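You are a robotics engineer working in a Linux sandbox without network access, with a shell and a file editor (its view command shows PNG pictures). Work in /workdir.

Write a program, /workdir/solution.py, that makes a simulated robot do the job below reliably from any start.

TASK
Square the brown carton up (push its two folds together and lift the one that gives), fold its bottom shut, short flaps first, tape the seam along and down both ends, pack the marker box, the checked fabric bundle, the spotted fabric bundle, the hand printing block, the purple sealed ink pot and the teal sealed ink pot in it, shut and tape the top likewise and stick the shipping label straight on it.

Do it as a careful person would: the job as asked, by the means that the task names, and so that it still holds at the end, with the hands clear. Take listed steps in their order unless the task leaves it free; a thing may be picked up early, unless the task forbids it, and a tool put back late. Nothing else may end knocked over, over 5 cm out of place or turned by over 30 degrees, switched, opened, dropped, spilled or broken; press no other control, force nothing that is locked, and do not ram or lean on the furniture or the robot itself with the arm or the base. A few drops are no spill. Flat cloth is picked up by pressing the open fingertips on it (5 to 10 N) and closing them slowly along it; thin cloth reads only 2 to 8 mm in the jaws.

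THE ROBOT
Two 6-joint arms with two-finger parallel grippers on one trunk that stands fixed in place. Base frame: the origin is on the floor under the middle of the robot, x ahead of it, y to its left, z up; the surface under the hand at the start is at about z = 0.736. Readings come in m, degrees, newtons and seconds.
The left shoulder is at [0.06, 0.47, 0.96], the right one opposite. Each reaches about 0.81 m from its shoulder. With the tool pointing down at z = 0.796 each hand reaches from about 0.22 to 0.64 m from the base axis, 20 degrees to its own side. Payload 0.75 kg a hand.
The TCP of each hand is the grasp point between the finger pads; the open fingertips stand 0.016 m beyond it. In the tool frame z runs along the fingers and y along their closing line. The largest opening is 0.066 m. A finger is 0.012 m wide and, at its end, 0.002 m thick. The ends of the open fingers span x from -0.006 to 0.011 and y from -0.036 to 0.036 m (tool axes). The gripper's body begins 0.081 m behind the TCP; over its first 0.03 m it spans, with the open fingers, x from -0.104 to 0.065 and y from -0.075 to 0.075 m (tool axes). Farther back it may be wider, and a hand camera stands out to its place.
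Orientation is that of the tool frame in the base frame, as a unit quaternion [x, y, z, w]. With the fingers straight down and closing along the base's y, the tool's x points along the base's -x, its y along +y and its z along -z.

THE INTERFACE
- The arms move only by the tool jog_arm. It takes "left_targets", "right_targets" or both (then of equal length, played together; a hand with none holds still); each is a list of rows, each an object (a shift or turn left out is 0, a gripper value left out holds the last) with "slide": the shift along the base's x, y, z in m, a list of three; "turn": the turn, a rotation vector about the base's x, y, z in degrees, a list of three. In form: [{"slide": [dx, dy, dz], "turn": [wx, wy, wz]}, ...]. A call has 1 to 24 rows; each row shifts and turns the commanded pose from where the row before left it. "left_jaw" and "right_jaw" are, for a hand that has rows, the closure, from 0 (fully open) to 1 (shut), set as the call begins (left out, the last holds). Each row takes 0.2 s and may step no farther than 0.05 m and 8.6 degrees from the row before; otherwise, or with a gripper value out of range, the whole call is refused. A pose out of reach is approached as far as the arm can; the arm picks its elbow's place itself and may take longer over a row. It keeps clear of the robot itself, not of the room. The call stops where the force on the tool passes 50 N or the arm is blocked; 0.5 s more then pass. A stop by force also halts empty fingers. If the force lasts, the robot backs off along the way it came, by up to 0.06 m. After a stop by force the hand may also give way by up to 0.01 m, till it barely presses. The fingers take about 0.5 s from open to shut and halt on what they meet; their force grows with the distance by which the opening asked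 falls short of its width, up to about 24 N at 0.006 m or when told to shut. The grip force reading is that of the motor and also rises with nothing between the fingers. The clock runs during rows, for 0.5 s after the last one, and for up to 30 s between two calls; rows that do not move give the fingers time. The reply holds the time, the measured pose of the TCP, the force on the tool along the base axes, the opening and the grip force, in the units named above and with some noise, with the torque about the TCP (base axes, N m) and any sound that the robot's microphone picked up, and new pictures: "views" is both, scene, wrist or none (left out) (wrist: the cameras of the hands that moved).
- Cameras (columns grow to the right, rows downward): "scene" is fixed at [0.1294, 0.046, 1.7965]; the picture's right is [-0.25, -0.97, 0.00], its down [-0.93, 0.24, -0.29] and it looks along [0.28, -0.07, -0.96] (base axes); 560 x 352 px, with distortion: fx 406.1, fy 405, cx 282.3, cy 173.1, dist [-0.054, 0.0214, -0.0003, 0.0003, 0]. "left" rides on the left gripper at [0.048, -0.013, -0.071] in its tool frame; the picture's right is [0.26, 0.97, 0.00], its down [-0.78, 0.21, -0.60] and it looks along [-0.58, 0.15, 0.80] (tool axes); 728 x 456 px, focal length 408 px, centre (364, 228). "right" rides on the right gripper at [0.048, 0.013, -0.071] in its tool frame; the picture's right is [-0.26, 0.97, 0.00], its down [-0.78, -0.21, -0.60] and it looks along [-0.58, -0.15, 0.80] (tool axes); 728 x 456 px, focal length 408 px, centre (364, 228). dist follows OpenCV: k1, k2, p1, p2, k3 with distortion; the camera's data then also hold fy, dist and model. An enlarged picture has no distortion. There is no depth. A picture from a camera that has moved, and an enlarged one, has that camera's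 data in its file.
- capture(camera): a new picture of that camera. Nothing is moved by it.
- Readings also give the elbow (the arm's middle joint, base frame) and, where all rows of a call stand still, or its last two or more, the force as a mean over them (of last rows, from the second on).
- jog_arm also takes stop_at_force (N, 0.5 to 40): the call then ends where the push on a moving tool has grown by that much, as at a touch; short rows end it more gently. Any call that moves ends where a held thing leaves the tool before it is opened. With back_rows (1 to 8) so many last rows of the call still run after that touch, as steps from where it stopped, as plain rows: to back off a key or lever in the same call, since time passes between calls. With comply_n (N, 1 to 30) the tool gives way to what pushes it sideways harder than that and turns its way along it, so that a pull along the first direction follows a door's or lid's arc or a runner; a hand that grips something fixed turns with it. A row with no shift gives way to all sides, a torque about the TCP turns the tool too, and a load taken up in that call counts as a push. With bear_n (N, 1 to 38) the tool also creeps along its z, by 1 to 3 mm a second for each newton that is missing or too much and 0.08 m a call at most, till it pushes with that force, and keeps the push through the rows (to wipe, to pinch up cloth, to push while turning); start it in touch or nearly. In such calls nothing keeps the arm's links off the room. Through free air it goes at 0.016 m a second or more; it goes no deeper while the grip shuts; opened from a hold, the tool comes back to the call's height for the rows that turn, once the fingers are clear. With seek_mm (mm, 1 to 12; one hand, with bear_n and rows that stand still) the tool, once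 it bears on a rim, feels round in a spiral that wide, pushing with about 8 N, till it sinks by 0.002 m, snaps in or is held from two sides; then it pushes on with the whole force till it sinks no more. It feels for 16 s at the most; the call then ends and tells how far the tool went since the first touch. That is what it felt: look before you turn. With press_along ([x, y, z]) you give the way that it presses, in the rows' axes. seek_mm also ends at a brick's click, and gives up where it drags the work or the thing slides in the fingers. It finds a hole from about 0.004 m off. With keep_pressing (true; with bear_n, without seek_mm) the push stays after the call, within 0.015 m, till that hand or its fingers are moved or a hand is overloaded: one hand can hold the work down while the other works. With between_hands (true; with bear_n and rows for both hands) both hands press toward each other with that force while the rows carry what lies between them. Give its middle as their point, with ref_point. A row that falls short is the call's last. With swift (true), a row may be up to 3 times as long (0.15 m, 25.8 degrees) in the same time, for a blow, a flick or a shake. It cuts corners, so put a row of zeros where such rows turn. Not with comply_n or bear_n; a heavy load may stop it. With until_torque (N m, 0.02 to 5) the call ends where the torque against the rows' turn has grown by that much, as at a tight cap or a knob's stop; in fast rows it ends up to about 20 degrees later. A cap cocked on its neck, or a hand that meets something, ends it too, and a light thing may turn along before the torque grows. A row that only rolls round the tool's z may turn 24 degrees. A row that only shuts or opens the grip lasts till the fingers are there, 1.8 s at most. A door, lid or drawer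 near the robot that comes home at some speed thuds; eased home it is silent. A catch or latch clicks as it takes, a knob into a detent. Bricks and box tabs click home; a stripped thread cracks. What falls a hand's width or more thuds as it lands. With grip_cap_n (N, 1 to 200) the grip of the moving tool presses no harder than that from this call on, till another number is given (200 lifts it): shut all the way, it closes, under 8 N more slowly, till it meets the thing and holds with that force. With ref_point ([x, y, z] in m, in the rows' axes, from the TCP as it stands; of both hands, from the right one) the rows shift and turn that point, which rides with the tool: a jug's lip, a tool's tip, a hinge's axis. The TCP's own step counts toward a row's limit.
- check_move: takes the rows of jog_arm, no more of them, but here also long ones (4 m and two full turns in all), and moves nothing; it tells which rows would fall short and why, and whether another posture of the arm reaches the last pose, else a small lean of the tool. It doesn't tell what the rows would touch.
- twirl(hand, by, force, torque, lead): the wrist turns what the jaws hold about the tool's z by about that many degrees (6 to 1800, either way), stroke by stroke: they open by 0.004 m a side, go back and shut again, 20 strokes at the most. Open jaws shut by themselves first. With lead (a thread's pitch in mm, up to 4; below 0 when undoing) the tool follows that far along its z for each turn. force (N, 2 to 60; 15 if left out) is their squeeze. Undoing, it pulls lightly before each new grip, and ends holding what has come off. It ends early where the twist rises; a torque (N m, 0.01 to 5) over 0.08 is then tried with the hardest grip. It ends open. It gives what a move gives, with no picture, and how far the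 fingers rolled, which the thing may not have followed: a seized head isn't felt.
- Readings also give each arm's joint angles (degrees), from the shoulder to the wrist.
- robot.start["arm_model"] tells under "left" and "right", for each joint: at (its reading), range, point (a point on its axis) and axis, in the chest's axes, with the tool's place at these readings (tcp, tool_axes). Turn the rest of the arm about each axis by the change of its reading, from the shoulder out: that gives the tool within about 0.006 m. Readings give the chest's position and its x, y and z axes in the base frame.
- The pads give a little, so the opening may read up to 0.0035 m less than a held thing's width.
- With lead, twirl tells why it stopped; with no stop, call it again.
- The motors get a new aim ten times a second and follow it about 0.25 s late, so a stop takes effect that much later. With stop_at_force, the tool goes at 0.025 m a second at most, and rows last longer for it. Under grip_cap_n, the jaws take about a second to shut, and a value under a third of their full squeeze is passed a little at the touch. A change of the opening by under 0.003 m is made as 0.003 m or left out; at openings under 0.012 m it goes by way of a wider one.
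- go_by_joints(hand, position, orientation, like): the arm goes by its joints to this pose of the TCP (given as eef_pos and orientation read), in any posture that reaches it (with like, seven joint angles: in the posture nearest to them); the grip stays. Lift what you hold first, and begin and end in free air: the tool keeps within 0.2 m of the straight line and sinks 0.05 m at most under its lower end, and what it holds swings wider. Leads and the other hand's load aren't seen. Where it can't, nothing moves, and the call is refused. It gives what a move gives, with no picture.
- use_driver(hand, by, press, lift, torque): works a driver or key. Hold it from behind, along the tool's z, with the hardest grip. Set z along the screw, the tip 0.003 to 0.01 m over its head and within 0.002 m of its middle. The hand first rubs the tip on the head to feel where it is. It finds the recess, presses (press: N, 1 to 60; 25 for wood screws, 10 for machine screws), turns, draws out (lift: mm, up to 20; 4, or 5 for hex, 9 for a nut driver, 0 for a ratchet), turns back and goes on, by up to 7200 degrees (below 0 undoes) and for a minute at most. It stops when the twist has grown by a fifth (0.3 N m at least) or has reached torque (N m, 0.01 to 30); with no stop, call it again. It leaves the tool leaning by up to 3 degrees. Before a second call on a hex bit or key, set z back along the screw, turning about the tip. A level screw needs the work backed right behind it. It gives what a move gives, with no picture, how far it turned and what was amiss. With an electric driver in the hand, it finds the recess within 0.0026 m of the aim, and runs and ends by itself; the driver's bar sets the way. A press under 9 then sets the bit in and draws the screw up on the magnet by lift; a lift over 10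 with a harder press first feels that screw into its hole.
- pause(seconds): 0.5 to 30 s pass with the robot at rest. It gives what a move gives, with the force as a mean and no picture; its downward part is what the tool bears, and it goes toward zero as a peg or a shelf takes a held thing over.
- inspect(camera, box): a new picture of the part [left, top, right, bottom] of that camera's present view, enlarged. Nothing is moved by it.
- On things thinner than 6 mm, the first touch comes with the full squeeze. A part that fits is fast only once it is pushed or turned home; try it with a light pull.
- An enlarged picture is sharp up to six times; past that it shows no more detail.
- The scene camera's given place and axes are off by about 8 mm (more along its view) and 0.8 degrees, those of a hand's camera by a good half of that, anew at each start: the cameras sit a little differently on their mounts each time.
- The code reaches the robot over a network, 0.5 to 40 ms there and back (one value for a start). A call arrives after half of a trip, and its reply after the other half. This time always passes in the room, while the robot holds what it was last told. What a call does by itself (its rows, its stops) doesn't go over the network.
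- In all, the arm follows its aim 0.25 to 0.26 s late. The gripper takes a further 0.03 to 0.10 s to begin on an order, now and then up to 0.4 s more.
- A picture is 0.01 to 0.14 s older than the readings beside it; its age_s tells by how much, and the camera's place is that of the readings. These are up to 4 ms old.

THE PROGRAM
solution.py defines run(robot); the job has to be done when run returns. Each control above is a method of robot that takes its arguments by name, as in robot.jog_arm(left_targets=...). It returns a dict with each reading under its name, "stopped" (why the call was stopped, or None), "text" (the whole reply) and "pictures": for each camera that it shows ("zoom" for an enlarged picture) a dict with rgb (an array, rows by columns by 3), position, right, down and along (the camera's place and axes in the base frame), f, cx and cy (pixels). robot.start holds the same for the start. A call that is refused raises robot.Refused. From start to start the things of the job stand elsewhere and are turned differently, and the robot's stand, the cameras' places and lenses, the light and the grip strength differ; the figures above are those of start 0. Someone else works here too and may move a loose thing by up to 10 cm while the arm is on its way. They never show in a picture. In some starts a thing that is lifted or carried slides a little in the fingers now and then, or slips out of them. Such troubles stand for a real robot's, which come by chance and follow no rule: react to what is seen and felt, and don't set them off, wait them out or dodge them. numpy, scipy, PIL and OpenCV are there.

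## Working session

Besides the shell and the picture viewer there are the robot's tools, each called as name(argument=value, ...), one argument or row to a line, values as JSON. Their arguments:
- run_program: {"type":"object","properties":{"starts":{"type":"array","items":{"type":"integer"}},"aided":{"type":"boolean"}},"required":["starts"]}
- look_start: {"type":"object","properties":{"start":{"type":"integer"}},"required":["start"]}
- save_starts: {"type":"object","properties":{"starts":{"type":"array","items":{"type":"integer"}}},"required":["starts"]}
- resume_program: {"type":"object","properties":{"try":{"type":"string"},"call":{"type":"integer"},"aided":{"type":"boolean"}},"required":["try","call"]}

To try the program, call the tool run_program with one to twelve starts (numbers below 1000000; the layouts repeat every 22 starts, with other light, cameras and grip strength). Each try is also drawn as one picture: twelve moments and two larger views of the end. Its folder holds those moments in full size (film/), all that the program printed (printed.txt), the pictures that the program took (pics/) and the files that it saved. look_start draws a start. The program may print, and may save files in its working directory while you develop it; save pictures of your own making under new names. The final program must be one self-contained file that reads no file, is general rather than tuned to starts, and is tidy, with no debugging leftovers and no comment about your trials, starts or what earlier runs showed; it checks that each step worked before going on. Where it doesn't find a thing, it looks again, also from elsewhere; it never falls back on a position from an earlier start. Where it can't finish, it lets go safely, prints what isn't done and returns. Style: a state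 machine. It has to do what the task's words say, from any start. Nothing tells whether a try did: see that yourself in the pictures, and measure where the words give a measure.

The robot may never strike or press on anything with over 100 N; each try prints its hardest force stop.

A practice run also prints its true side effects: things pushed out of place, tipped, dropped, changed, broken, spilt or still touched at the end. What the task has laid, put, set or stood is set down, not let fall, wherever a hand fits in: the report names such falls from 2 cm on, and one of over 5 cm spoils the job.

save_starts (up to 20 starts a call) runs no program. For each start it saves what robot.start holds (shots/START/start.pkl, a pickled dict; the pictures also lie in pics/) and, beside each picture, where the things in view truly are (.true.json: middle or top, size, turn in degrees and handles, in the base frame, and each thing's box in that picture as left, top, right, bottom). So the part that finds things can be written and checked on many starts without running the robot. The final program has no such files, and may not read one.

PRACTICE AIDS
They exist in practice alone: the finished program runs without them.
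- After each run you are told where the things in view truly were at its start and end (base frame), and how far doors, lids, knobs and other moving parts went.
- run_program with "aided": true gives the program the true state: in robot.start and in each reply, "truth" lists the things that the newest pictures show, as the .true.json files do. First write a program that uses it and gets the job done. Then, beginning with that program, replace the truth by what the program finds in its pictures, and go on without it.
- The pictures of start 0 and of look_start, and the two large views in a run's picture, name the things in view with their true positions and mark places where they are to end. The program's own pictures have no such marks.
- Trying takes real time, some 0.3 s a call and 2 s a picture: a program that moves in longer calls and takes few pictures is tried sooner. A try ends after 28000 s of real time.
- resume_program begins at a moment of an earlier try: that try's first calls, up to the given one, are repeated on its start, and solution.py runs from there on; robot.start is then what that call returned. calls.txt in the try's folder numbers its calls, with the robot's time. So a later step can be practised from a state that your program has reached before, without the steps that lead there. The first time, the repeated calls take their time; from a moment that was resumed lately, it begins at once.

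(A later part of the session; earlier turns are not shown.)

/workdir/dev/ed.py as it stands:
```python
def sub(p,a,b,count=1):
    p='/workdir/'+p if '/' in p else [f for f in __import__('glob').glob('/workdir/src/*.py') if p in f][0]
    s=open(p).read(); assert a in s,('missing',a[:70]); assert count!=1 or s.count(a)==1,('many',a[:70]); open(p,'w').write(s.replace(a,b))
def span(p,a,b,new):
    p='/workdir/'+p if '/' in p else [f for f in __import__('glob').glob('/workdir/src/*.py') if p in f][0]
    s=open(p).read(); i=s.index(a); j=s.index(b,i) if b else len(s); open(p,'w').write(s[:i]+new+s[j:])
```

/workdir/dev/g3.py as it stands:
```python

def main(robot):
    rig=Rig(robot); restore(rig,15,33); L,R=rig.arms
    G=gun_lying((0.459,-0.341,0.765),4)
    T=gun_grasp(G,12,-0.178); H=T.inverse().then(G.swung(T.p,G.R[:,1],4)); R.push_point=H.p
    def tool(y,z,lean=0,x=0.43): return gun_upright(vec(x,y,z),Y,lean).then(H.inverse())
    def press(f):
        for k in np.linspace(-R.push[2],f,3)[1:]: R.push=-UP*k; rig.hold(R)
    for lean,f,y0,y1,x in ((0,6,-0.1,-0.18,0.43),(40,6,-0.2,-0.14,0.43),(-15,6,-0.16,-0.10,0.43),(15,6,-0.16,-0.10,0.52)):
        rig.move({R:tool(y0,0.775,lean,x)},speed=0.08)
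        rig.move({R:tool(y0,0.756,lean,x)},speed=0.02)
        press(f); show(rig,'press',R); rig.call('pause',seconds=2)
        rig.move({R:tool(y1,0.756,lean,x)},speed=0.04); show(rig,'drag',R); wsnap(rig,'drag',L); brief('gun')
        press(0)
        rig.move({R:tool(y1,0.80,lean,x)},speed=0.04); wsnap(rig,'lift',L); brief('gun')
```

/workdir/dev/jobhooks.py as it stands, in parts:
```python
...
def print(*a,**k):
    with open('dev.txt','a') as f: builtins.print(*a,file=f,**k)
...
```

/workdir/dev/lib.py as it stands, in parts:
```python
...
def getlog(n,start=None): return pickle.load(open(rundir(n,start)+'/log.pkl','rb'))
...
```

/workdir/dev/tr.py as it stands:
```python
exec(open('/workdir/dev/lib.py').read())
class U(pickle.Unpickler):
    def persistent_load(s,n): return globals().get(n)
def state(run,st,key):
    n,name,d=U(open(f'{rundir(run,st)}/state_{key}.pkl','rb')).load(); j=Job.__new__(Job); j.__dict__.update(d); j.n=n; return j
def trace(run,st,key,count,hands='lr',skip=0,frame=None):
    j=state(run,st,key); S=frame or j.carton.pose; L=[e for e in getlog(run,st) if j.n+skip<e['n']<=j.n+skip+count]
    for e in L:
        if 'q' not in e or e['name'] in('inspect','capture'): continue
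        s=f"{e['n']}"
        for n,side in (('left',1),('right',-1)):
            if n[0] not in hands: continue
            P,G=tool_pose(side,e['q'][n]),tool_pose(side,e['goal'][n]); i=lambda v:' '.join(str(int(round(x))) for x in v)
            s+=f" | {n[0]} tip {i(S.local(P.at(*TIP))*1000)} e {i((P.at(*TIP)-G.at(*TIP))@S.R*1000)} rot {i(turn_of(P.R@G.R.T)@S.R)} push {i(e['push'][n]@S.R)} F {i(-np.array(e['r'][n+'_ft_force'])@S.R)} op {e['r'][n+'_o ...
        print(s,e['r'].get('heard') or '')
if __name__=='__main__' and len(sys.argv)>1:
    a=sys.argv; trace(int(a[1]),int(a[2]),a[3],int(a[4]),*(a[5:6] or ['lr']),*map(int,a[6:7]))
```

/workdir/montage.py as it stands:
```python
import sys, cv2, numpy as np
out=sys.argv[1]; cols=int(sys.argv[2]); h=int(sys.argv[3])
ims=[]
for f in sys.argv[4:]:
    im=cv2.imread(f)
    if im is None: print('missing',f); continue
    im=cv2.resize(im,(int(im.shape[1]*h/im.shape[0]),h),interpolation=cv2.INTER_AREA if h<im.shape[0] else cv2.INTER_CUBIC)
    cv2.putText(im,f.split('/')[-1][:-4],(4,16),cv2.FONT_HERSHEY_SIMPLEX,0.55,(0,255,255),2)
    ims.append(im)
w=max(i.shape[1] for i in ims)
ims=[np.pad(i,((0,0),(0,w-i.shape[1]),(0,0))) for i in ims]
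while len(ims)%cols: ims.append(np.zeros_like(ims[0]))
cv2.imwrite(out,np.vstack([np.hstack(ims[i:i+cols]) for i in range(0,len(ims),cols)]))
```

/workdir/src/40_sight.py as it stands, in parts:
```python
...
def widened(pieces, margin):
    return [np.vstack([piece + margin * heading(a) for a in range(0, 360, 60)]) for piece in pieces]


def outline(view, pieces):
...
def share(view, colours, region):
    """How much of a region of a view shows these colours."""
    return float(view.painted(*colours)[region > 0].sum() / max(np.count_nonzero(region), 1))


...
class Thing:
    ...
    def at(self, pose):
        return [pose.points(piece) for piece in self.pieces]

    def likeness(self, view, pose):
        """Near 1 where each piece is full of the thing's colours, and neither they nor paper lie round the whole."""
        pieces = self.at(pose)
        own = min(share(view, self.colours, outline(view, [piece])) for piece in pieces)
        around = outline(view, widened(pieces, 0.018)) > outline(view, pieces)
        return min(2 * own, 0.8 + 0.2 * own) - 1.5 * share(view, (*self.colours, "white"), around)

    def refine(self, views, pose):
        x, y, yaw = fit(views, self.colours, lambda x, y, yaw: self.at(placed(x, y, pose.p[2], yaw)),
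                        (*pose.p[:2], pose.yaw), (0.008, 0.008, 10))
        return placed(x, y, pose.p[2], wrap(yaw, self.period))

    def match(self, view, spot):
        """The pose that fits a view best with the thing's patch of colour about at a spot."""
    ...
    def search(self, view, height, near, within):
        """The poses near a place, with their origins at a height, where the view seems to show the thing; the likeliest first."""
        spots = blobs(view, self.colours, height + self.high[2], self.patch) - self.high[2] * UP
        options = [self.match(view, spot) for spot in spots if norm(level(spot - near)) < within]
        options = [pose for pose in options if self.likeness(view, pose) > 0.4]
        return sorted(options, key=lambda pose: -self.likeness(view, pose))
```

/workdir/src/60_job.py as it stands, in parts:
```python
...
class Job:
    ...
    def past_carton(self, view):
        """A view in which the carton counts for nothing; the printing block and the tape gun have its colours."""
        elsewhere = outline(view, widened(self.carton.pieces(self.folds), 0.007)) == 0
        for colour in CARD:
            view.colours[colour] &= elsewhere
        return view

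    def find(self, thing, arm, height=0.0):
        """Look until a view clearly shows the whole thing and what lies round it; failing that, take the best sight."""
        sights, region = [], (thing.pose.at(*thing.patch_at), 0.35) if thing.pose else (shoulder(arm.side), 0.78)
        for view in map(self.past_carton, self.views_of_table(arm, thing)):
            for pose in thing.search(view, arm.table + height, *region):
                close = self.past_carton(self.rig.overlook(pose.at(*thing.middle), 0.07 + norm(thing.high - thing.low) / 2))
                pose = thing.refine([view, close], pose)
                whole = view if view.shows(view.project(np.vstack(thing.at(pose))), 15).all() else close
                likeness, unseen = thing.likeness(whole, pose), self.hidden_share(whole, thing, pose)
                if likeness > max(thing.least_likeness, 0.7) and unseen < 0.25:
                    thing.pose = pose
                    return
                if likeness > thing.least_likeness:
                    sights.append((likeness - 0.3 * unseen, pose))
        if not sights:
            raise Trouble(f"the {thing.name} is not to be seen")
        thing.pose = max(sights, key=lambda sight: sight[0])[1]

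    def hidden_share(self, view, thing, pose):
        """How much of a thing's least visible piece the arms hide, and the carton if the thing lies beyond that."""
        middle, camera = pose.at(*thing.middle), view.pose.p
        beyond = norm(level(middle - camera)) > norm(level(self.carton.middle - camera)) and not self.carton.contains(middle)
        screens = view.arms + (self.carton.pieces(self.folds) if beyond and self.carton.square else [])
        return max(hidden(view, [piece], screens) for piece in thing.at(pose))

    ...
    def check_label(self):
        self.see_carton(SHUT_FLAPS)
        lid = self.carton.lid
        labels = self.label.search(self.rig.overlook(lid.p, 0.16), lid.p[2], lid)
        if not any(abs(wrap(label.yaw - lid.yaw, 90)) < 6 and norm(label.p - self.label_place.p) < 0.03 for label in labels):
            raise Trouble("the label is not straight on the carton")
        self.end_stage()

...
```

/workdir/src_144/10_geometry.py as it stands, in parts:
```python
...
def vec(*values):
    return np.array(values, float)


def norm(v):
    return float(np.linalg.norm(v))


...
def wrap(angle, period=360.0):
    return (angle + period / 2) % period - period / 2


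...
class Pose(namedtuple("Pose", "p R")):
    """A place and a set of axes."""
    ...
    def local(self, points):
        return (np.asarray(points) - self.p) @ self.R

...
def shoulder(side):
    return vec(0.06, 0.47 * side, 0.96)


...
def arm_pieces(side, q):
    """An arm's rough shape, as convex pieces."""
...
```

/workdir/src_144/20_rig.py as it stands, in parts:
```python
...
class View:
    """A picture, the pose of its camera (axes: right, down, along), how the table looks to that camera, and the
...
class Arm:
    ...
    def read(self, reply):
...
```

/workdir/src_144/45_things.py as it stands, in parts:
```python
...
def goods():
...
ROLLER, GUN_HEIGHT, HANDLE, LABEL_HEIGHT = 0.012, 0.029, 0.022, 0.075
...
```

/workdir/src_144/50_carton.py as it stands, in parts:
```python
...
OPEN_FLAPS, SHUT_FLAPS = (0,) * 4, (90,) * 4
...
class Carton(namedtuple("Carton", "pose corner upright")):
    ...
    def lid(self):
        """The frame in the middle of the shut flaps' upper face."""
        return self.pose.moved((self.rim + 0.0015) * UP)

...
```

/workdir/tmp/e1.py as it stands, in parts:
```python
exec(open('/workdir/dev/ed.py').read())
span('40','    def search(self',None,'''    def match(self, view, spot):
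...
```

```bash
cd /workdir && python3 - <<'EOF'
exec(open('/workdir/dev/ed.py').read())
sub('60','lid.p[2], lid)','lid.p[2], lid.p, 0.15)')
EOF
cat > tmp/fs.py <<'EOF'
exec(open('/workdir/dev/cv.py').read())
import re
from collections import defaultdict
S=defaultdict(list)
def truth_of(L,n,g):
    best=[]
    for e in L:
        if e['n']>n: break
        ts=[t for t in e['r'].get('truth') or [] if t['name'][-7:]==g.name[-7:] and ('pot' in g.name or 'gun' in g.name or t['name']==g.name)]
        if ts: best=ts+(best if 'pot' in g.name else [])
    return best[:4]
for d in sys.argv[1:]:
  for dd in sorted(glob.glob(f'/workdir/runs/{d}*')):
    run,st=map(int,re.findall(r'\d+',dd)); L=getlog(run,st); V=pickle.load(open(dd+'/views.pkl','rb'))
    keys=re.findall(r'== (\d+) (\w+)',open(dd+'/dev.txt').read())
    for (n,key),(m,_) in zip(keys,keys[1:]):
        if not re.match('take_g|take_l',key): continue
        j=state(run,st,key); g,h,arm=(j.gun,GUN_HEIGHT,j.right) if 'gun' in key else (j.label,LABEL_HEIGHT,j.right) if 'label' in key else (j.goods[0],0,j.left)
        if 'good' in key: j.folds=OPEN_FLAPS
        ns=[k for k in sorted(V) if int(n)<k<=int(m)]
        ns=ns[('gun' not in key):]; ns=ns[:1]+[k for k in ns[:-1] if V[k]['cam']!='zoom' and V[k]['pose'][0][2]>1.05][:1]
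        for k in ns:
            dv=V[k]; v=j.past_carton(View(dict(dv['pic'],rgb=cv2.imdecode(dv['png'],1)),Pose(*dv['pose']),dv['tint']))
            e=[e for e in L if e['n']==k][0]; v.arms=[p for a,s in (('left',1),('right',-1)) if a!=dv['cam'] for p in arm_pieces(s,e['q'][a])]
            t0=time.time(); ps=g.search(v,arm.table+h,shoulder(arm.side),0.78); dt=time.time()-t0
            ts=truth_of(L,k,g); off=vec(-0.1415,0.0505,0)*('gun' in key); res=[]
            for p in ps:
                t=min(ts,key=lambda t:norm(t['centre']-p.p)); res.append((round(g.likeness(v,p),2),round(j.hidden_share(v,g,p),2),round(norm((p.local(t['centre'])-off)[:2])*1000),round(wrap(p.yaw-t['yaw'],90))*(g.period>15)))
            if res: S[g.name].append((*res[0],dt))
            if not res or res[0][0]<0.75 or res[0][1]>0.25 or res[0][2]>12 or abs(res[0][3])>5 or any(r[2]>15 for r in res): print(run,st,key,k,dv['cam'],g.name[:6],res,flush=True)
for k,v in S.items(): print(k,len(v),np.percentile(v,[5,50,95],axis=0).T.round(2).tolist())
EOF
(timeout 560 python3 tmp/fs.py 144_start10 > tmp/o1.txt 2>&1 &  timeout 560 python3 tmp/fs.py 144_start52 136_start4 > tmp/o2.txt 2>&1; wait); cat tmp/o1.txt tmp/o2.txt
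```

```text
144 1005 take_gun 204 zoom tape g [(0.92, np.float64(0.15), 3, 1), (0.89, np.float64(0.0), 408, 4)]
144 1005 take_gun1 658 zoom tape g [(0.95, np.float64(0.0), 2, 1), (0.95, np.float64(0.0), 2, 1), (0.88, np.float64(0.0), 398, 4)]
144 1005 take_gun2 763 zoom tape g [(0.95, np.float64(0.0), 3, 1), (0.95, np.float64(0.0), 3, 1), (0.7, np.float64(0.0), 404, 33)]
144 1005 take_gun3 870 zoom tape g [(0.95, np.float64(0.0), 3, 1), (0.95, np.float64(0.0), 3, 1), (0.76, np.float64(0.0), 408, 35)]
144 1005 take_gun4 978 zoom tape g [(0.95, np.float64(0.0), 3, 1), (0.95, np.float64(0.0), 3, 1), (0.87, np.float64(0.0), 406, 4)]
144 1005 take_gun5 1085 zoom tape g [(0.95, np.float64(0.0), 3, 0), (0.95, np.float64(0.0), 3, 1), (0.77, np.float64(0.0), 407, 33)]
144 1015 take_gun 204 zoom tape g [(0.96, np.float64(0.0), 76, 4)]
144 1037 take_gun 244 zoom tape g [(0.55, np.float64(0.48), 2, 0)]
144 1037 take_gun1 258 zoom tape g [(0.55, np.float64(0.48), 2, 0)]
144 1037 take_gun2 291 zoom tape g [(0.53, np.float64(0.49), 2, 0)]
144 1037 take_good2 532 zoom checke []
144 1037 take_good2 534 left checke []
144 1037 take_good3 556 zoom checke []
144 1037 take_good3 558 left checke []
144 1037 take_good4 580 zoom checke []
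144 1037 take_good4 582 left checke []
144 1037 take_good5 604 zoom checke []
144 1037 take_good5 606 left checke []
144 1037 take_good6 628 zoom checke []
144 1037 take_good6 630 left checke []
144 1043 take_gun 205 zoom tape g []
144 1043 take_good5 542 zoom purple [(0.74, np.float64(0.02), 3, 0)]
144 1043 take_good6 575 zoom teal i [(0.72, np.float64(0.0), 2, 0)]
144 1043 take_gun1 686 zoom tape g [(0.71, np.float64(0.67), 7, 0)]
144 1043 take_gun2 717 zoom tape g [(0.66, np.float64(0.74), 7, 0)]
144 1052 take_gun 211 zoom tape g [(0.89, np.float64(0.07), 5, 1), (0.89, np.float64(0.07), 5, 1), (0.54, np.float64(1.0), 447, -8)]
144 1052 take_good2 441 zoom checke []
144 1052 take_good2 444 left checke []
144 1052 take_good3 485 zoom checke []
144 1052 take_good3 488 left checke []
144 1052 take_good4 508 zoom checke []
144 1052 take_good4 511 left checke []
144 1052 take_good5 550 zoom checke []
144 1052 take_good5 553 left checke []
144 1052 take_good6 593 zoom checke []
144 1052 take_good6 596 left checke []
144 1062 take_good2 472 zoom checke [(0.84, np.float64(0.29), 7, 0)]
144 1062 take_good3 510 zoom spotte [(0.7, np.float64(0.38), 10, 0)]
144 1062 take_good4 549 zoom hand p []
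144 1062 take_good5 583 zoom purple []
144 1062 take_good6 613 zoom teal i []
144 1062 take_label 829 zoom shippi [(0.98, np.float64(0.0), 3, 0), (0.45, np.float64(0.0), 386, 0)]
144 1090 take_gun 279 zoom tape g []
144 1090 take_good1 484 zoom checke [(0.7, np.float64(0.06), 5, -1), (0.7, np.float64(0.07), 5, -1)]
144 1090 take_good4 581 zoom purple []
144 1090 take_good5 621 zoom teal i [(0.76, np.float64(0.68), 5, 0)]
144 1090 take_gun1 738 zoom tape g []
144 1090 take_gun2 757 zoom tape g []
144 1095 take_gun 238 zoom tape g [(0.45, np.float64(0.0), 427, 5)]
144 1095 take_gun 242 right tape g [(0.92, np.float64(0.0), 1, 0), (0.92, np.float64(0.0), 1, 0), (0.4, np.float64(0.0), 424, 10)]
144 1095 take_gun1 697 zoom tape g [(0.6, np.float64(0.13), 1, 2)]
144 1095 take_gun2 713 zoom tape g [(0.61, np.float64(0.13), 1, 2)]
144 1095 take_gun3 776 zoom tape g [(0.6, np.float64(0.21), 0, 2)]
144 1095 take_gun4 901 zoom tape g [(0.67, np.float64(0.07), 1, 1)]
tape gun 34 [[0.54, 0.9, 0.95], [0.0, 0.0, 0.55], [1.0, 3.0, 33.75], [0.0, 0.5, 2.7], [0.09, 0.16, 0.33]]
marker box 17 [[0.91, 0.93, 0.94], [0.0, 0.0, 0.0], [1.8, 4.0, 6.2], [-2.0, 0.0, 2.2], [0.04, 0.05, 0.1]]
checked fabric bundle 13 [[0.78, 0.91, 0.95], [0.0, 0.0, 0.15], [1.2, 2.0, 7.4], [-1.0, 0.0, 3.0], [0.04, 0.04, 0.1]]
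spotted fabric bundle 8 [[0.77, 0.91, 0.92], [0.0, 0.0, 0.25], [2.0, 3.0, 8.95], [-1.0, -1.0, 0.0], [0.04, 0.05, 0.09]]
hand printing block 7 [[0.97, 0.98, 0.98], [0.0, 0.0, 0.0], [1.3, 4.0, 6.0], [-2.0, -1.0, 1.4], [0.05, 0.09, 0.13]]
purple ink pot 7 [[0.76, 0.96, 0.97], [0.0, 0.0, 0.01], [0.6, 3.0, 6.7], [0.0, 0.0, 0.0], [0.04, 0.04, 0.06]]
teal ink pot 9 [[0.74, 0.93, 0.98], [0.0, 0.0, 0.41], [1.4, 4.0, 6.6], [0.0, 0.0, 0.0], [0.04, 0.05, 0.07]]
shipping label 5 [[0.95, 0.98, 0.98], [0.0, 0.0, 0.0], [3.0, 9.0, 11.4], [-1.0, 0.0, 0.0], [0.04, 0.05, 0.09]]
144 52 take_gun 227 zoom tape g []
144 52 take_gun1 241 zoom tape g []
144 52 take_gun2 365 zoom tape g []
144 52 take_gun3 411 zoom tape g []
144 52 take_gun4 435 zoom tape g []
144 52 take_good5 780 zoom purple [(0.92, np.float64(0.81), 27, 0)]
144 52 take_good6 819 zoom teal i [(0.68, np.float64(0.65), 6, 0)]
144 52 take_gun5 935 zoom tape g []
Traceback (most recent call last):
  File "/workdir/tmp/fs.py", line 23, in <module>
    dv=V[k]; v=j.past_carton(View(dict(dv['pic'],rgb=cv2.imdecode(dv['png'],1)),Pose(*dv['pose']),dv['tint']))
               ~~~~~~~~~~~~~^^^^^^^^^^^^^^^^^^^^^^^^^^^^^^^^^^^^^^^^^^^^^^^^^^^^^^^^^^^^^^^^^^^^^^^^^^^^^^^^^^
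  File "<string>", line 1303, in past_carton
AttributeError: 'Job' object has no attribute 'folds'. Did you mean: 'goods'?
```

```bash
cd /workdir && python3 - <<'EOF'
exec(open('/workdir/dev/ed.py').read())
span('40','    def likeness(self','    def refine(self','''    def likeness(self, view, pose):
        """Near 1 where all the thing's colours show, they fill each piece, and neither they nor paper lie round it."""
        pieces = self.at(pose)
        inside, wide = outline(view, pieces), outline(view, widened(pieces, 0.018))
        own = min(*(share(view, self.colours, outline(view, [piece])) for piece in pieces),
                  *(4 * share(view, [colour], inside) for colour in self.colours))
        return min(2 * own, 0.8 + 0.2 * own) - 1.5 * share(view, (*self.colours, "white"), wide > inside)

''')
sub('tmp/fs.py',"if 'good' in key: j.folds=OPEN_FLAPS","j.folds=OPEN_FLAPS if 'good' in key else SHUT_FLAPS")
sub('tmp/fs.py',"round(j.hidden_share(v,g,p),2)","round(float(j.hidden_share(v,g,p)),2)")
sub('tmp/fs.py',"if not res or res[0][0]<0.75","if res and (res[0][0]<0.75")
sub('tmp/fs.py',"for r in res): print","for r in res)) or not res and run!=144: print")
EOF
(timeout 560 python3 tmp/fs.py 144_start1005 144_start1095 144_start52 135 > tmp/o1.txt 2>&1 &  timeout 560 python3 tmp/fs.py 136 > tmp/o2.txt 2>&1; wait); cat tmp/o1.txt tmp/o2.txt
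```

```text
144 1095 take_gun1 697 zoom tape g [(0.6, 0.13, 1, 2)]
144 1095 take_gun2 713 zoom tape g [(0.61, 0.13, 1, 2)]
144 1095 take_gun3 776 zoom tape g [(0.6, 0.21, 0, 2)]
144 1095 take_gun4 901 zoom tape g [(0.67, 0.07, 1, 1)]
144 52 take_good5 780 zoom purple [(0.92, 0.81, 27, 0)]
144 52 take_good6 819 zoom teal i [(0.68, 0.65, 6, 0)]
135 32 take_good4 462 zoom hand p [(0.89, 0.32, 5, 1)]
135 32 take_good5 477 zoom hand p []
135 32 take_good6 488 zoom hand p []
135 32 take_good7 499 zoom hand p []
135 32 take_good8 510 zoom hand p []
135 33 take_gun 236 zoom tape g [(0.96, 0.0, 13, 2)]
135 33 take_gun1 680 zoom tape g [(0.96, 0.0, 13, 2)]
tape gun 37 [[0.61, 0.95, 0.96], [0.0, 0.0, 0.13], [0.0, 3.0, 8.2], [-0.2, 0.0, 2.0], [0.06, 0.17, 0.47]]
marker box 18 [[0.92, 0.93, 0.93], [0.0, 0.0, 0.0], [0.85, 3.5, 10.3], [-2.15, 0.0, 1.0], [0.04, 0.05, 0.13]]
checked fabric bundle 15 [[0.9, 0.92, 0.95], [0.0, 0.0, 0.0], [1.0, 3.0, 9.6], [-1.3, 0.0, 1.0], [0.04, 0.08, 0.14]]
spotted fabric bundle 14 [[0.9, 0.92, 0.93], [0.0, 0.0, 0.0], [1.0, 2.5, 9.7], [-1.35, 0.0, 1.35], [0.04, 0.08, 0.21]]
hand printing block 14 [[0.95, 0.98, 0.99], [0.0, 0.0, 0.11], [0.65, 3.0, 10.0], [-2.35, 0.5, 2.0], [0.05, 0.05, 0.2]]
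purple ink pot 14 [[0.88, 0.96, 0.98], [0.0, 0.0, 0.28], [0.65, 2.0, 15.3], [0.0, 0.0, 0.0], [0.03, 0.04, 0.06]]
teal ink pot 13 [[0.78, 0.98, 0.99], [0.0, 0.0, 0.26], [1.0, 3.0, 8.4], [0.0, 0.0, 0.0], [0.04, 0.05, 0.13]]
shipping label 10 [[0.99, 0.99, 1.0], [0.0, 0.0, 0.0], [1.0, 4.0, 10.65], [-1.0, 0.0, 1.1], [0.04, 0.04, 0.08]]
136 41 take_gun1 649 zoom tape g [(0.95, 0.09, 13, -7), (0.95, 0.09, 13, -7)]
136 43 take_gun 196 zoom tape g [(0.9, 0.32, 2, 0)]
136 52 take_gun 220 zoom tape g []
136 52 take_gun1 356 zoom tape g []
136 52 take_gun2 383 zoom tape g []
136 52 take_gun3 407 zoom tape g []
tape gun 23 [[0.81, 0.94, 0.97], [0.0, 0.0, 0.08], [0.1, 3.0, 9.8], [-0.9, 0.0, 1.0], [0.07, 0.17, 0.32]]
marker box 17 [[0.91, 0.93, 0.93], [0.0, 0.0, 0.0], [2.0, 4.0, 8.2], [-2.0, -1.0, 1.0], [0.04, 0.05, 0.14]]
checked fabric bundle 13 [[0.92, 0.93, 0.94], [0.0, 0.0, 0.0], [1.0, 3.0, 6.4], [-1.0, 0.0, 1.0], [0.04, 0.08, 0.1]]
spotted fabric bundle 11 [[0.9, 0.92, 0.93], [0.0, 0.0, 0.0], [2.0, 4.0, 10.0], [-1.0, 0.0, 1.5], [0.04, 0.04, 0.17]]
hand printing block 11 [[0.94, 0.98, 0.99], [0.0, 0.0, 0.05], [2.0, 3.0, 7.5], [-1.5, 1.0, 3.0], [0.05, 0.09, 0.21]]
purple ink pot 11 [[0.94, 0.96, 0.98], [0.0, 0.0, 0.0], [1.5, 3.0, 6.5], [0.0, 0.0, 0.0], [0.03, 0.04, 0.1]]
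teal ink pot 11 [[0.97, 0.98, 0.99], [0.0, 0.0, 0.0], [0.5, 3.0, 7.5], [0.0, 0.0, 0.0], [0.04, 0.04, 0.11]]
shipping label 10 [[0.95, 1.0, 1.0], [0.0, 0.0, 0.07], [1.0, 3.5, 8.65], [-1.0, 0.0, 0.0], [0.04, 0.06, 0.1]]
```

```bash
cd /workdir && sed -i 's/if likeness > max(thing.least_likeness, 0.7) and unseen/if likeness > 0.8 and unseen/' src/60_job.py && sed -n 128,168p runs/144_start1005/dev.txt; cat tmp/g2.py tmp/g3.py tmp/g4.py
```

```text
      lid r lag [-0.  3.  3.]
== 640 fold_back1 t=958 k=0.78
      card 0.85 hid 0.20 table 0.017   644  seen [ 0.413 -0.037] 51 th 90/89 err [-1. -0.  3.] 0.4 t90 
      lid l lag [-4. -6.  4.]
      card 0.73 hid 0.30 table 0.010   656  seen [ 0.412 -0.037] 51 th 90/89 err [-2. -0.  3.] 0.4 t90 
      site off 11 -1
       
== 657 take_gun1 t=985 k=0.58
    tape g scene [-2.  1.] 1 hand [-8.  0.] 1 sh 0.79
   red 0.29
== 670 tape_near_end1 t=1004 k=0.58
   gun err [ 2. -1.  7.] 88
   near end rips 2 snaps 0 calls 10 [   1. -116.   -6.]
== 686 tape_seam1 t=1025 k=0.58
   near half rips 7 snaps 0 calls 14 [-1. 13. 16.]
      lid l lag [-1. -2.  2.]
   far half rips 5 snaps 0 calls 13 [  2. 112.  14.]
== 724 tape_far_end1 t=1072 k=0.58
   far end rips 0 snaps 0 calls 10 [  1. 116. -37.]
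tape_far_end: the tape did not run onto the far end
       
== 736 review_flaps t=1085 k=0.58
      card 0.95 hid 0.00 table 0.016   759  seen [ 0.412 -0.037] 51 th 90/None err [-1. -1.  3.] 0.4 t90 
      site off 4 1
== 759 steady_lid t=1130 k=0.58
      lid l lag [ 1. -3.  4.]
== 762 take_gun2 t=1138 k=0.58
    tape g scene [-3.  1.] 1 hand [-9.  0.] 1 sh 0.78
   red 0.29
== 778 tape_near_end2 t=1159 k=0.58
   gun err [ 1. -1.  9.] 88
   near end rips 4 snaps 0 calls 9 [   3. -118.   -6.]
== 793 tape_seam2 t=1180 k=0.58
   near half rips 14 snaps 0 calls 14 [-1. 13. 15.]
      lid l lag [ 1. -2.  2.]
   far half rips 10 snaps 0 calls 13 [ -1. 127.   8.]
== 833 tape_far_end2 t=1228 k=0.58
   far end rips 0 snaps 0 calls 9 [  1. 111. -40.]
tape_far_end: the tape did not run onto the far end
       
== 844 review_flaps1 t=1240 k=0.58
exec(open('/workdir/dev/cv.py').read())
for x in sys.argv[1:]:
    run,st,k=x.split('_'); run,st=int(run),int(st); k=k.strip('0')
    j=state(run,st,'tape_far_end'+k); s=x+':'
    for e in getlog(run,st):
        if j.n-1<e['n']<=j.n+12 and e['name']=='jog_arm':
            p=j.carton.lid.local(tool_pose(-1,e['q']['right']).at(*j.gun_in_hand.p))*1000; c=[t for t in e['r'].get('truth') or [] if t['name']=='brown carton']
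            if abs(p[1])<170 and p[2]<50: s+=f" {p[0]:.0f},{p[1]:.0f},{p[2]:.0f}/{norm(e['push']['right']):.0f}N/{e['r']['right_opening']*1e4-218:.0f}"+(f"/c{j.carton.lid.local(c[0]['centre'])[1]*1000:.0f}" if c else '')+(e['r'].get('heard') or '').upper()[:9]
    print(s)
exec(open('/workdir/dev/cv.py').read())
for x in sys.argv[1:]:
    run,st,k=x.split('_'); run,st=int(run),int(st); k=k.strip('0')
    j=state(run,st,'tape_far_end'+k); print(x)
    for e in getlog(run,st):
        if j.n<e['n']<=j.n+13 and e['name']=='jog_arm' and norm(e['push']['right'])>1:
            G=tool_pose(-1,e['q']['right']).then(j.gun_in_hand); T={t['name']:t for t in e['r'].get('truth') or []}; g,c=T.get('red tape gun'),T.get('brown carton'); lid=j.carton.lid
            i=lambda v:np.round(v*1000).astype(int)
            print('  ',e['n'],i(lid.local(G.p)),'N%.0f'%norm(e['push']['right']),'mid',i(lid.local(G.at(-0.1415,0.0505,-0.002))),'true',g and (i(lid.local(g['centre'])),g['tilt'],round(wrap(g['yaw']-lid.yaw,90))),'cart',c and i(lid.local(c['centre'])),'L',i(lid.local(tool_pose(1,e['q']['left']).at(*TIP))),e['r'].get('heard') or '')
exec(open('/workdir/dev/cv.py').read())
import glob
for d in sorted(glob.glob('/workdir/runs/%s_start*'%sys.argv[1])):
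  run,st=map(int,d.split('/')[-1].split('_start')); L=getlog(run,st)
  for f in sorted(glob.glob(d+'/state_tape_far_end*.pkl'))[:2]:
    j=state(run,st,f.split('state_')[1][:-4]); lid=j.carton.lid; s=f'{run} {st:2d} '; last=None; near=''
    for e in L:
        if j.n-70<e['n']<=j.n+14 and e['name']=='jog_arm':
            T={t['name']:t for t in e['r'].get('truth') or []}; g,c=T.get('red tape gun'),T.get('brown carton')
            G=tool_pose(-1,e['q']['right']).then(j.gun_in_hand); p=e['push']['right']@lid.R; r='r' if 'rip' in (e['r'].get('heard') or '') else ''
            if not g: continue
            if p[1]>4: near+=f" {g['tilt']-90}{r}"
            if e['n']<=j.n: continue
            cy=wrap(c['yaw']-lid.yaw,90) if c else 0
            t=f"{wrap(g['yaw']-lid.yaw,90)-cy:.0f}/{g['tilt']-90}"
            if p[1]<-4:
                if last: s+=last; last=None
                s+=' '+t+r
            elif norm(p)<1 and 'air' not in s: last=f'c{cy:.0f} bel {wrap(G.yaw-lid.yaw,90):.0f} air {t} |'
    print(s,'  near',near)
```

```bash
cd /workdir && python3 tmp/g3.py 144_1005_0 144_1005_1 144_1005_2 144_1095_3 144_1002_1 | cut -c1-170; python3 tmp/g4.py 144; ls runs/144_start1005/s*tape_far* runs/144_start1095/s*tape_far*
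```

```text
144_1005_0
   277 [  0 128 -16] N5 mid [  4 217 105] true (array([ -4, 218,  97]), 89, -4) cart [-87   5 -53] L [60 30  4] 
   278 [  1 125 -15] N6 mid [  5 215 105] true (array([ -3, 215,  97]), 90, -4) cart [-87   5 -53] L [60 30  4] 
   279 [  1 120 -13] N7 mid [  6 211 106] true (array([ -3, 213,  96]), 90, -6) cart [-87   5 -53] L [60 30  4] 
   280 [  2 114 -12] N8 mid [  8 205 107] true (array([ -3, 208,  95]), 90, -8) cart [-87   5 -53] L [60 30  4] 
   281 [  1 112 -21] N8 mid [  7 204  98] true (array([ -3, 207,  85]), 90, -9) cart [-87   5 -53] L [60 30  4] rip
   282 [  1 112 -29] N8 mid [  8 204  90] true (array([ -4, 206,  77]), 90, -9) cart [-87   5 -53] L [60 30  4] 
   283 [  0 112 -40] N8 mid [  7 203  80] true (array([ -4, 205,  67]), 90, -10) cart [-87   5 -53] L [60 30  4] 
   284 [  1 121 -38] N2 mid [  5 174 103] true (array([ -2, 176,  91]), 90, -3) cart [-86   5 -53] L [60 31  4] snap
144_1005_1
   730 [  1 128 -12] N5 mid [  4 218 109] true (array([ -3, 217, 101]), 90, -2) cart [ 88   0 -55] L [60 30  2] 
   731 [  2 124 -10] N6 mid [  5 215 110] true (array([ -2, 214, 101]), 90, -4) cart [ 88   0 -55] L [60 30  2] 
   732 [  2 118 -11] N7 mid [  7 208 109] true (array([ -3, 209,  98]), 90, -7) cart [ 88   0 -55] L [60 30  2] 
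   733 [ -1 116 -18] N7 mid [  5 206 101] true (array([ -6, 208,  90]), 90, -8) cart [ 88   0 -55] L [60 30  2] 
   734 [  1 116 -28] N7 mid [  6 207  92] true (array([ -4, 208,  80]), 90, -8) cart [ 88   0 -55] L [60 30  2] 
   735 [  1 116 -37] N7 mid [  6 207  83] true (array([ -4, 208,  72]), 90, -8) cart [ 88   0 -55] L [60 30  2] 
144_1005_2
   837 [  1 126 -15] N5 mid [  5 216 105] true (array([ -4, 217,  99]), 90, -1) cart [ 88   0 -55] L [59 32  2] 
   838 [  1 122 -14] N6 mid [  6 212 106] true (array([ -4, 214,  98]), 90, -3) cart [ 88   0 -55] L [59 32  2] 
   839 [  3 119 -13] N7 mid [  7 210 106] true (array([ -3, 211,  98]), 91, -4) cart [ 88   0 -55] L [59 32  2] 
   840 [  4 113 -13] N8 mid [  9 204 107] true (array([ -4, 207,  96]), 91, -8) cart [ 88   0 -55] L [59 32  2] 
   841 [  2 111 -20] N8 mid [  8 204  98] true (array([ -5, 207,  87]), 90, -9) cart [ 88   0 -55] L [59 32  2] 
   842 [  1 111 -31] N8 mid [  7 203  88] true (array([ -6, 207,  77]), 90, -9) cart [ 88   0 -55] L [59 32  2] 
   843 [  1 111 -40] N8 mid [  8 203  79] true (array([ -6, 207,  68]), 90, -9) cart [ 88   0 -55] L [59 32  2] 
144 1002 c1 bel 0 air -1/0 | -1/-1r -1/-1 -1/-1 -1/-1r   near  0r 0 0 0r
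144 1002 c0 bel -0 air 0/0 | 0/-1r -1/-1r -1/-1 -1/0r   near  0r 0r 0 0r
144 1005 c-0 bel 0 air -1/-1 | -4/-1 -4/0 -6/0 -8/0 -9/0r -9/0 -10/0   near  2 2r 2 2 2 2r
144 1005 c-0 bel -0 air -1/-1 | -2/0 -4/0 -7/0 -8/0 -8/0 -8/0   near  1 1r 2 2 2 2r
144 1015 c1 bel -0 air 1/1 | 2/1r 1/2 1/2r 1/2   near  3r 3 3 3r
144 1015 c0 bel -0 air -0/2 | 1/2r 1/2r 1/2 1/2   near  3r 3 3r 3
144 1037 c0 bel 0 air 4/2 | 4/4r 4/4 4/4r 4/4   near  4r 4r 4 4
144 1043 c0 bel 0 air 0/-1 | -1/-1r -2/-1 -3/-1 -3/-1r   near  0r 1 1r 1
144 1043 c1 bel -0 air -1/-1 | 0/-1r 0/-1 0/-1 0/-1r   near  1r 1 1r 1
144 1047 c-1 bel 0 air 3/1 | 4/2r 4/2 3/2r 3/2   near  3r 3 3 3 3r
144 1052 c1 bel 0 air -2/1 | -2/0r -2/1r -2/1 -2/1r   near  1r 1 1 1r
144 1062 c1 bel -0 air 2/1 | 0/1r 1/1r 1/1 1/1   near  2r 2 2r 3r
144 1062 c0 bel -0 air 3/1 | 3/1r 3/1r 2/1 2/1   near  3r 3 3r 3
144 1090 c0 bel -0 air 1/0 | -2/-1r -2/-1 -2/-1 -2/-1r   near  1r 1r 1 1r
144 1090 c1 bel 0 air 1/0 | 1/0r 1/0r 1/0 1/0r   near  1r 1 1r 1
144 1095 c-0 bel -0 air 0/0 | -3/0 -3/0 -3/0 -6/1r -6/1 -7/1r -7/1   near  1 1 1 1r 0 0 0r
144 1095 c-0 bel 0 air 2/0 | 0/1 0/1 -1/1 -2/1 -3/1 -3/2   near  1 1 1r 2r 2 2
144 41 c1 bel 0 air 1/0 | 0/0r 0/-1r 0/0 0/0   near  1r 2 2r 2
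144 41 c0 bel 0 air 1/1 | 1/0r 1/0r 0/0 0/0r   near  0r 0 0 0r
144 52 c1 bel -0 air 0/1 | -1/0r -1/0 -1/0 -1/0r   near  2r 2 2r 2
144 52 c0 bel -0 air 0/0 | 0/0r 0/0r 0/0 0/0   near  2r 1 1r 1
runs/144_start1005/s1059_tape_far_end4.png
runs/144_start1005/s1166_tape_far_end5.png
runs/144_start1005/s287_tape_far_end.png
runs/144_start1005/s736_tape_far_end1.png
runs/144_start1005/s844_tape_far_end2.png
runs/144_start1005/s951_tape_far_end3.png
runs/144_start1005/state_tape_far_end.pkl
runs/144_start1005/state_tape_far_end1.pkl
runs/144_start1005/state_tape_far_end2.pkl
runs/144_start1005/state_tape_far_end3.pkl
runs/144_start1005/state_tape_far_end4.pkl
runs/144_start1005/state_tape_far_end5.pkl
runs/144_start1095/s328_tape_far_end.png
runs/144_start1095/s857_tape_far_end1.png
runs/144_start1095/s980_tape_far_end2.png
runs/144_start1095/state_tape_far_end.pkl
runs/144_start1095/state_tape_far_end1.pkl
runs/144_start1095/state_tape_far_end2.pklTraceback (most recent call last):
  File "/workdir/tmp/g3.py", line 4, in <module>
    j=state(run,st,'tape_far_end'+k); print(x)
  File "<string>", line 5, in state
FileNotFoundError: [Errno 2] No such file or directory: '/workdir/runs/144_start1095/state_tape_far_end3.pkl'
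```

```bash
cd /workdir && python3 montage.py tmp/m.png 3 400 runs/144_start1005/s287_tape_far_end.png runs/144_start1005/s736_tape_far_end1.png runs/144_start1005/s844_tape_far_end2.png runs/144_start1095/s857_tape_far_end1.png runs/144_start1095/s980_tape_far_end2.png runs/144_start1005/s1166_tape_far_end5.png; grep -h "gun err" runs/144_*/dev.txt | tr -d '\n' | sed 's/gun err//g; s/  */ /g'; echo; python3 tmp/g3.py 144_1095_0 144_1095_1 144_1002_1 144_1043_0 144_1037_0| cut -c1-150 | sed 's/array//; s/  */ /g'
```

```text
 [-0. 2. -2.] 88 [-4. 2. -1.] 87 [ 1. -1. 8.] 88 [ 2. -1. 7.] 88 [ 1. -1. 9.] 88 [ 0. -1. 8.] 88 [ 1. -1. 9.] 88 [ 3. -2. 7.] 88 [-1. 4. 6.] 93 [-3. 3. 6.] 93 [-2. 3. 7.] 94 [-0. 4. -5.] 88 [ 2. 4. -5.] 88 [ 0. 3. 15.] 93 [-2. 1. 9.] 92 [-8. 5. 8.] 88 [-6. 5. 8.] 88 [ 3. 2. -1.] 87 [ 2. 1. -2.] 86 [-5. -1. 2.] 93 [-2. -2. 4.] 90 [-2. -2. -0.] 87 [-3. -3. -5.] 87 [-3. -3. -6.] 88 [-2. 5. 6.] 88 [-0. 5. 6.] 87 [-1. 3. 5.] 88
144_1095_0
 318 [ -1 124 -15] N5 mid [ 4 214 105] true (([ -3, 216, 102]), 90, -2) cart [-86 6 -50] L [60 31 4] 
 319 [ 0 120 -14] N6 mid [ 5 211 106] true (([ -1, 212, 102]), 90, -2) cart [-86 6 -50] L [60 31 4] 
 320 [ 0 120 -14] N7 mid [ 5 211 106] true (([ -1, 212, 101]), 90, -2) cart [-86 6 -50] L [60 31 4] 
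 321 [ 0 114 -12] N8 mid [ 6 206 107] true (([ -3, 208, 100]), 91, -5) cart [-86 6 -50] L [60 31 4] rip
 322 [ 0 114 -21] N8 mid [ 6 205 98] true (([ -3, 207, 91]), 91, -5) cart [-86 6 -50] L [60 31 4] 
 323 [ -1 114 -30] N8 mid [ 5 204 90] true (([ -3, 207, 83]), 91, -6) cart [-86 6 -50] L [60 31 4] rip
 324 [ -1 114 -38] N8 mid [ 6 205 81] true (([ -3, 207, 74]), 91, -6) cart [-86 6 -50] L [60 31 4] 
 325 [ 0 124 -38] N2 mid [ 4 175 103] true (([ -3, 177, 98]), 91, 0) cart [-85 7 -50] L [60 31 4] snap
144_1095_1
 851 [ 0 123 -17] N5 mid [ 5 212 104] true (([ -3, 211, 97]), 91, 0) cart [ 89 3 -53] L [59 31 2] 
 852 [ 0 120 -16] N6 mid [ 5 210 104] true (([ -2, 209, 97]), 91, 0) cart [ 89 3 -53] L [59 31 2] 
 853 [ 1 117 -15] N7 mid [ 7 208 105] true (([ -2, 207, 97]), 91, -1) cart [ 89 3 -53] L [59 31 2] 
 854 [ -1 115 -23] N7 mid [ 6 207 96] true (([ -3, 206, 87]), 91, -2) cart [ 89 3 -53] L [59 31 2] 
 855 [ -2 114 -31] N7 mid [ 5 206 88] true (([ -4, 205, 78]), 91, -3) cart [ 89 3 -53] L [59 31 2] 
 856 [ -1 114 -41] N7 mid [ 5 205 78] true (([ -5, 205, 68]), 92, -3) cart [ 89 3 -53] L [59 31 2] 
144_1002_1
 713 [ 0 134 -18] N5 mid [ 2 222 103] true (([ 0, 222, 104]), 89, 0) cart None L [59 30 4] rip
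 714 [ -1 134 -25] N5 mid [ 2 222 96] true (([ 0, 221, 98]), 89, -1) cart None L [59 30 4] rip
 715 [ -2 134 -35] N5 mid [ 2 222 86] true (([ 0, 221, 88]), 89, -1) cart None L [59 30 4] 
 716 [ -1 134 -43] N5 mid [ 2 222 79] true (([ 0, 221, 80]), 90, -1) cart None L [59 30 4] rip
 717 [ -1 136 -43] N2 mid [ 2 185 99] true (([ 0, 183, 100]), 89, 0) cart None L [59 30 4] snap
144_1043_0
 280 [ 0 138 -18] N5 mid [ 2 224 105] true (([ 2, 219, 106]), 89, 0) cart [-80 1 -52] L [60 30 5] rip
 281 [ 0 137 -26] N5 mid [ 3 222 98] true (([ 2, 217, 98]), 89, -1) cart [-80 1 -52] L [60 30 5] 
 282 [ -1 137 -34] N5 mid [ 2 222 90] true (([ 1, 217, 90]), 89, -2) cart [-80 1 -52] L [60 30 5] 
 283 [ -1 137 -43] N5 mid [ 2 221 81] true (([ 1, 217, 82]), 89, -2) cart [-80 1 -52] L [60 30 5] rip
 284 [ -2 139 -41] N2 mid [ 1 185 102] true (([ 0, 181, 103]), 89, -2) cart [-80 1 -52] L [60 30 5] snap
144_1037_0
 391 [ -1 143 -15] N5 mid [ -1 230 108] true (([-13, 231, 111]), 94, 4) cart None L [60 30 2] rip
 392 [ -1 143 -21] N5 mid [ -1 229 102] true (([-13, 231, 104]), 94, 4) cart None L [60 30 2] 
 393 [ -2 143 -31] N5 mid [ -1 229 92] true (([-13, 231, 95]), 94, 4) cart None L [60 30 2] rip
 394 [ -2 143 -40] N5 mid [ -1 229 83] true (([-14, 230, 86]), 94, 4) cart None L [60 30 2] 
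 395 [ 0 145 -39] N2 mid [ 0 191 104] true (([-12, 192, 107]), 94, 6) cart None L [60 30 2] snap
```

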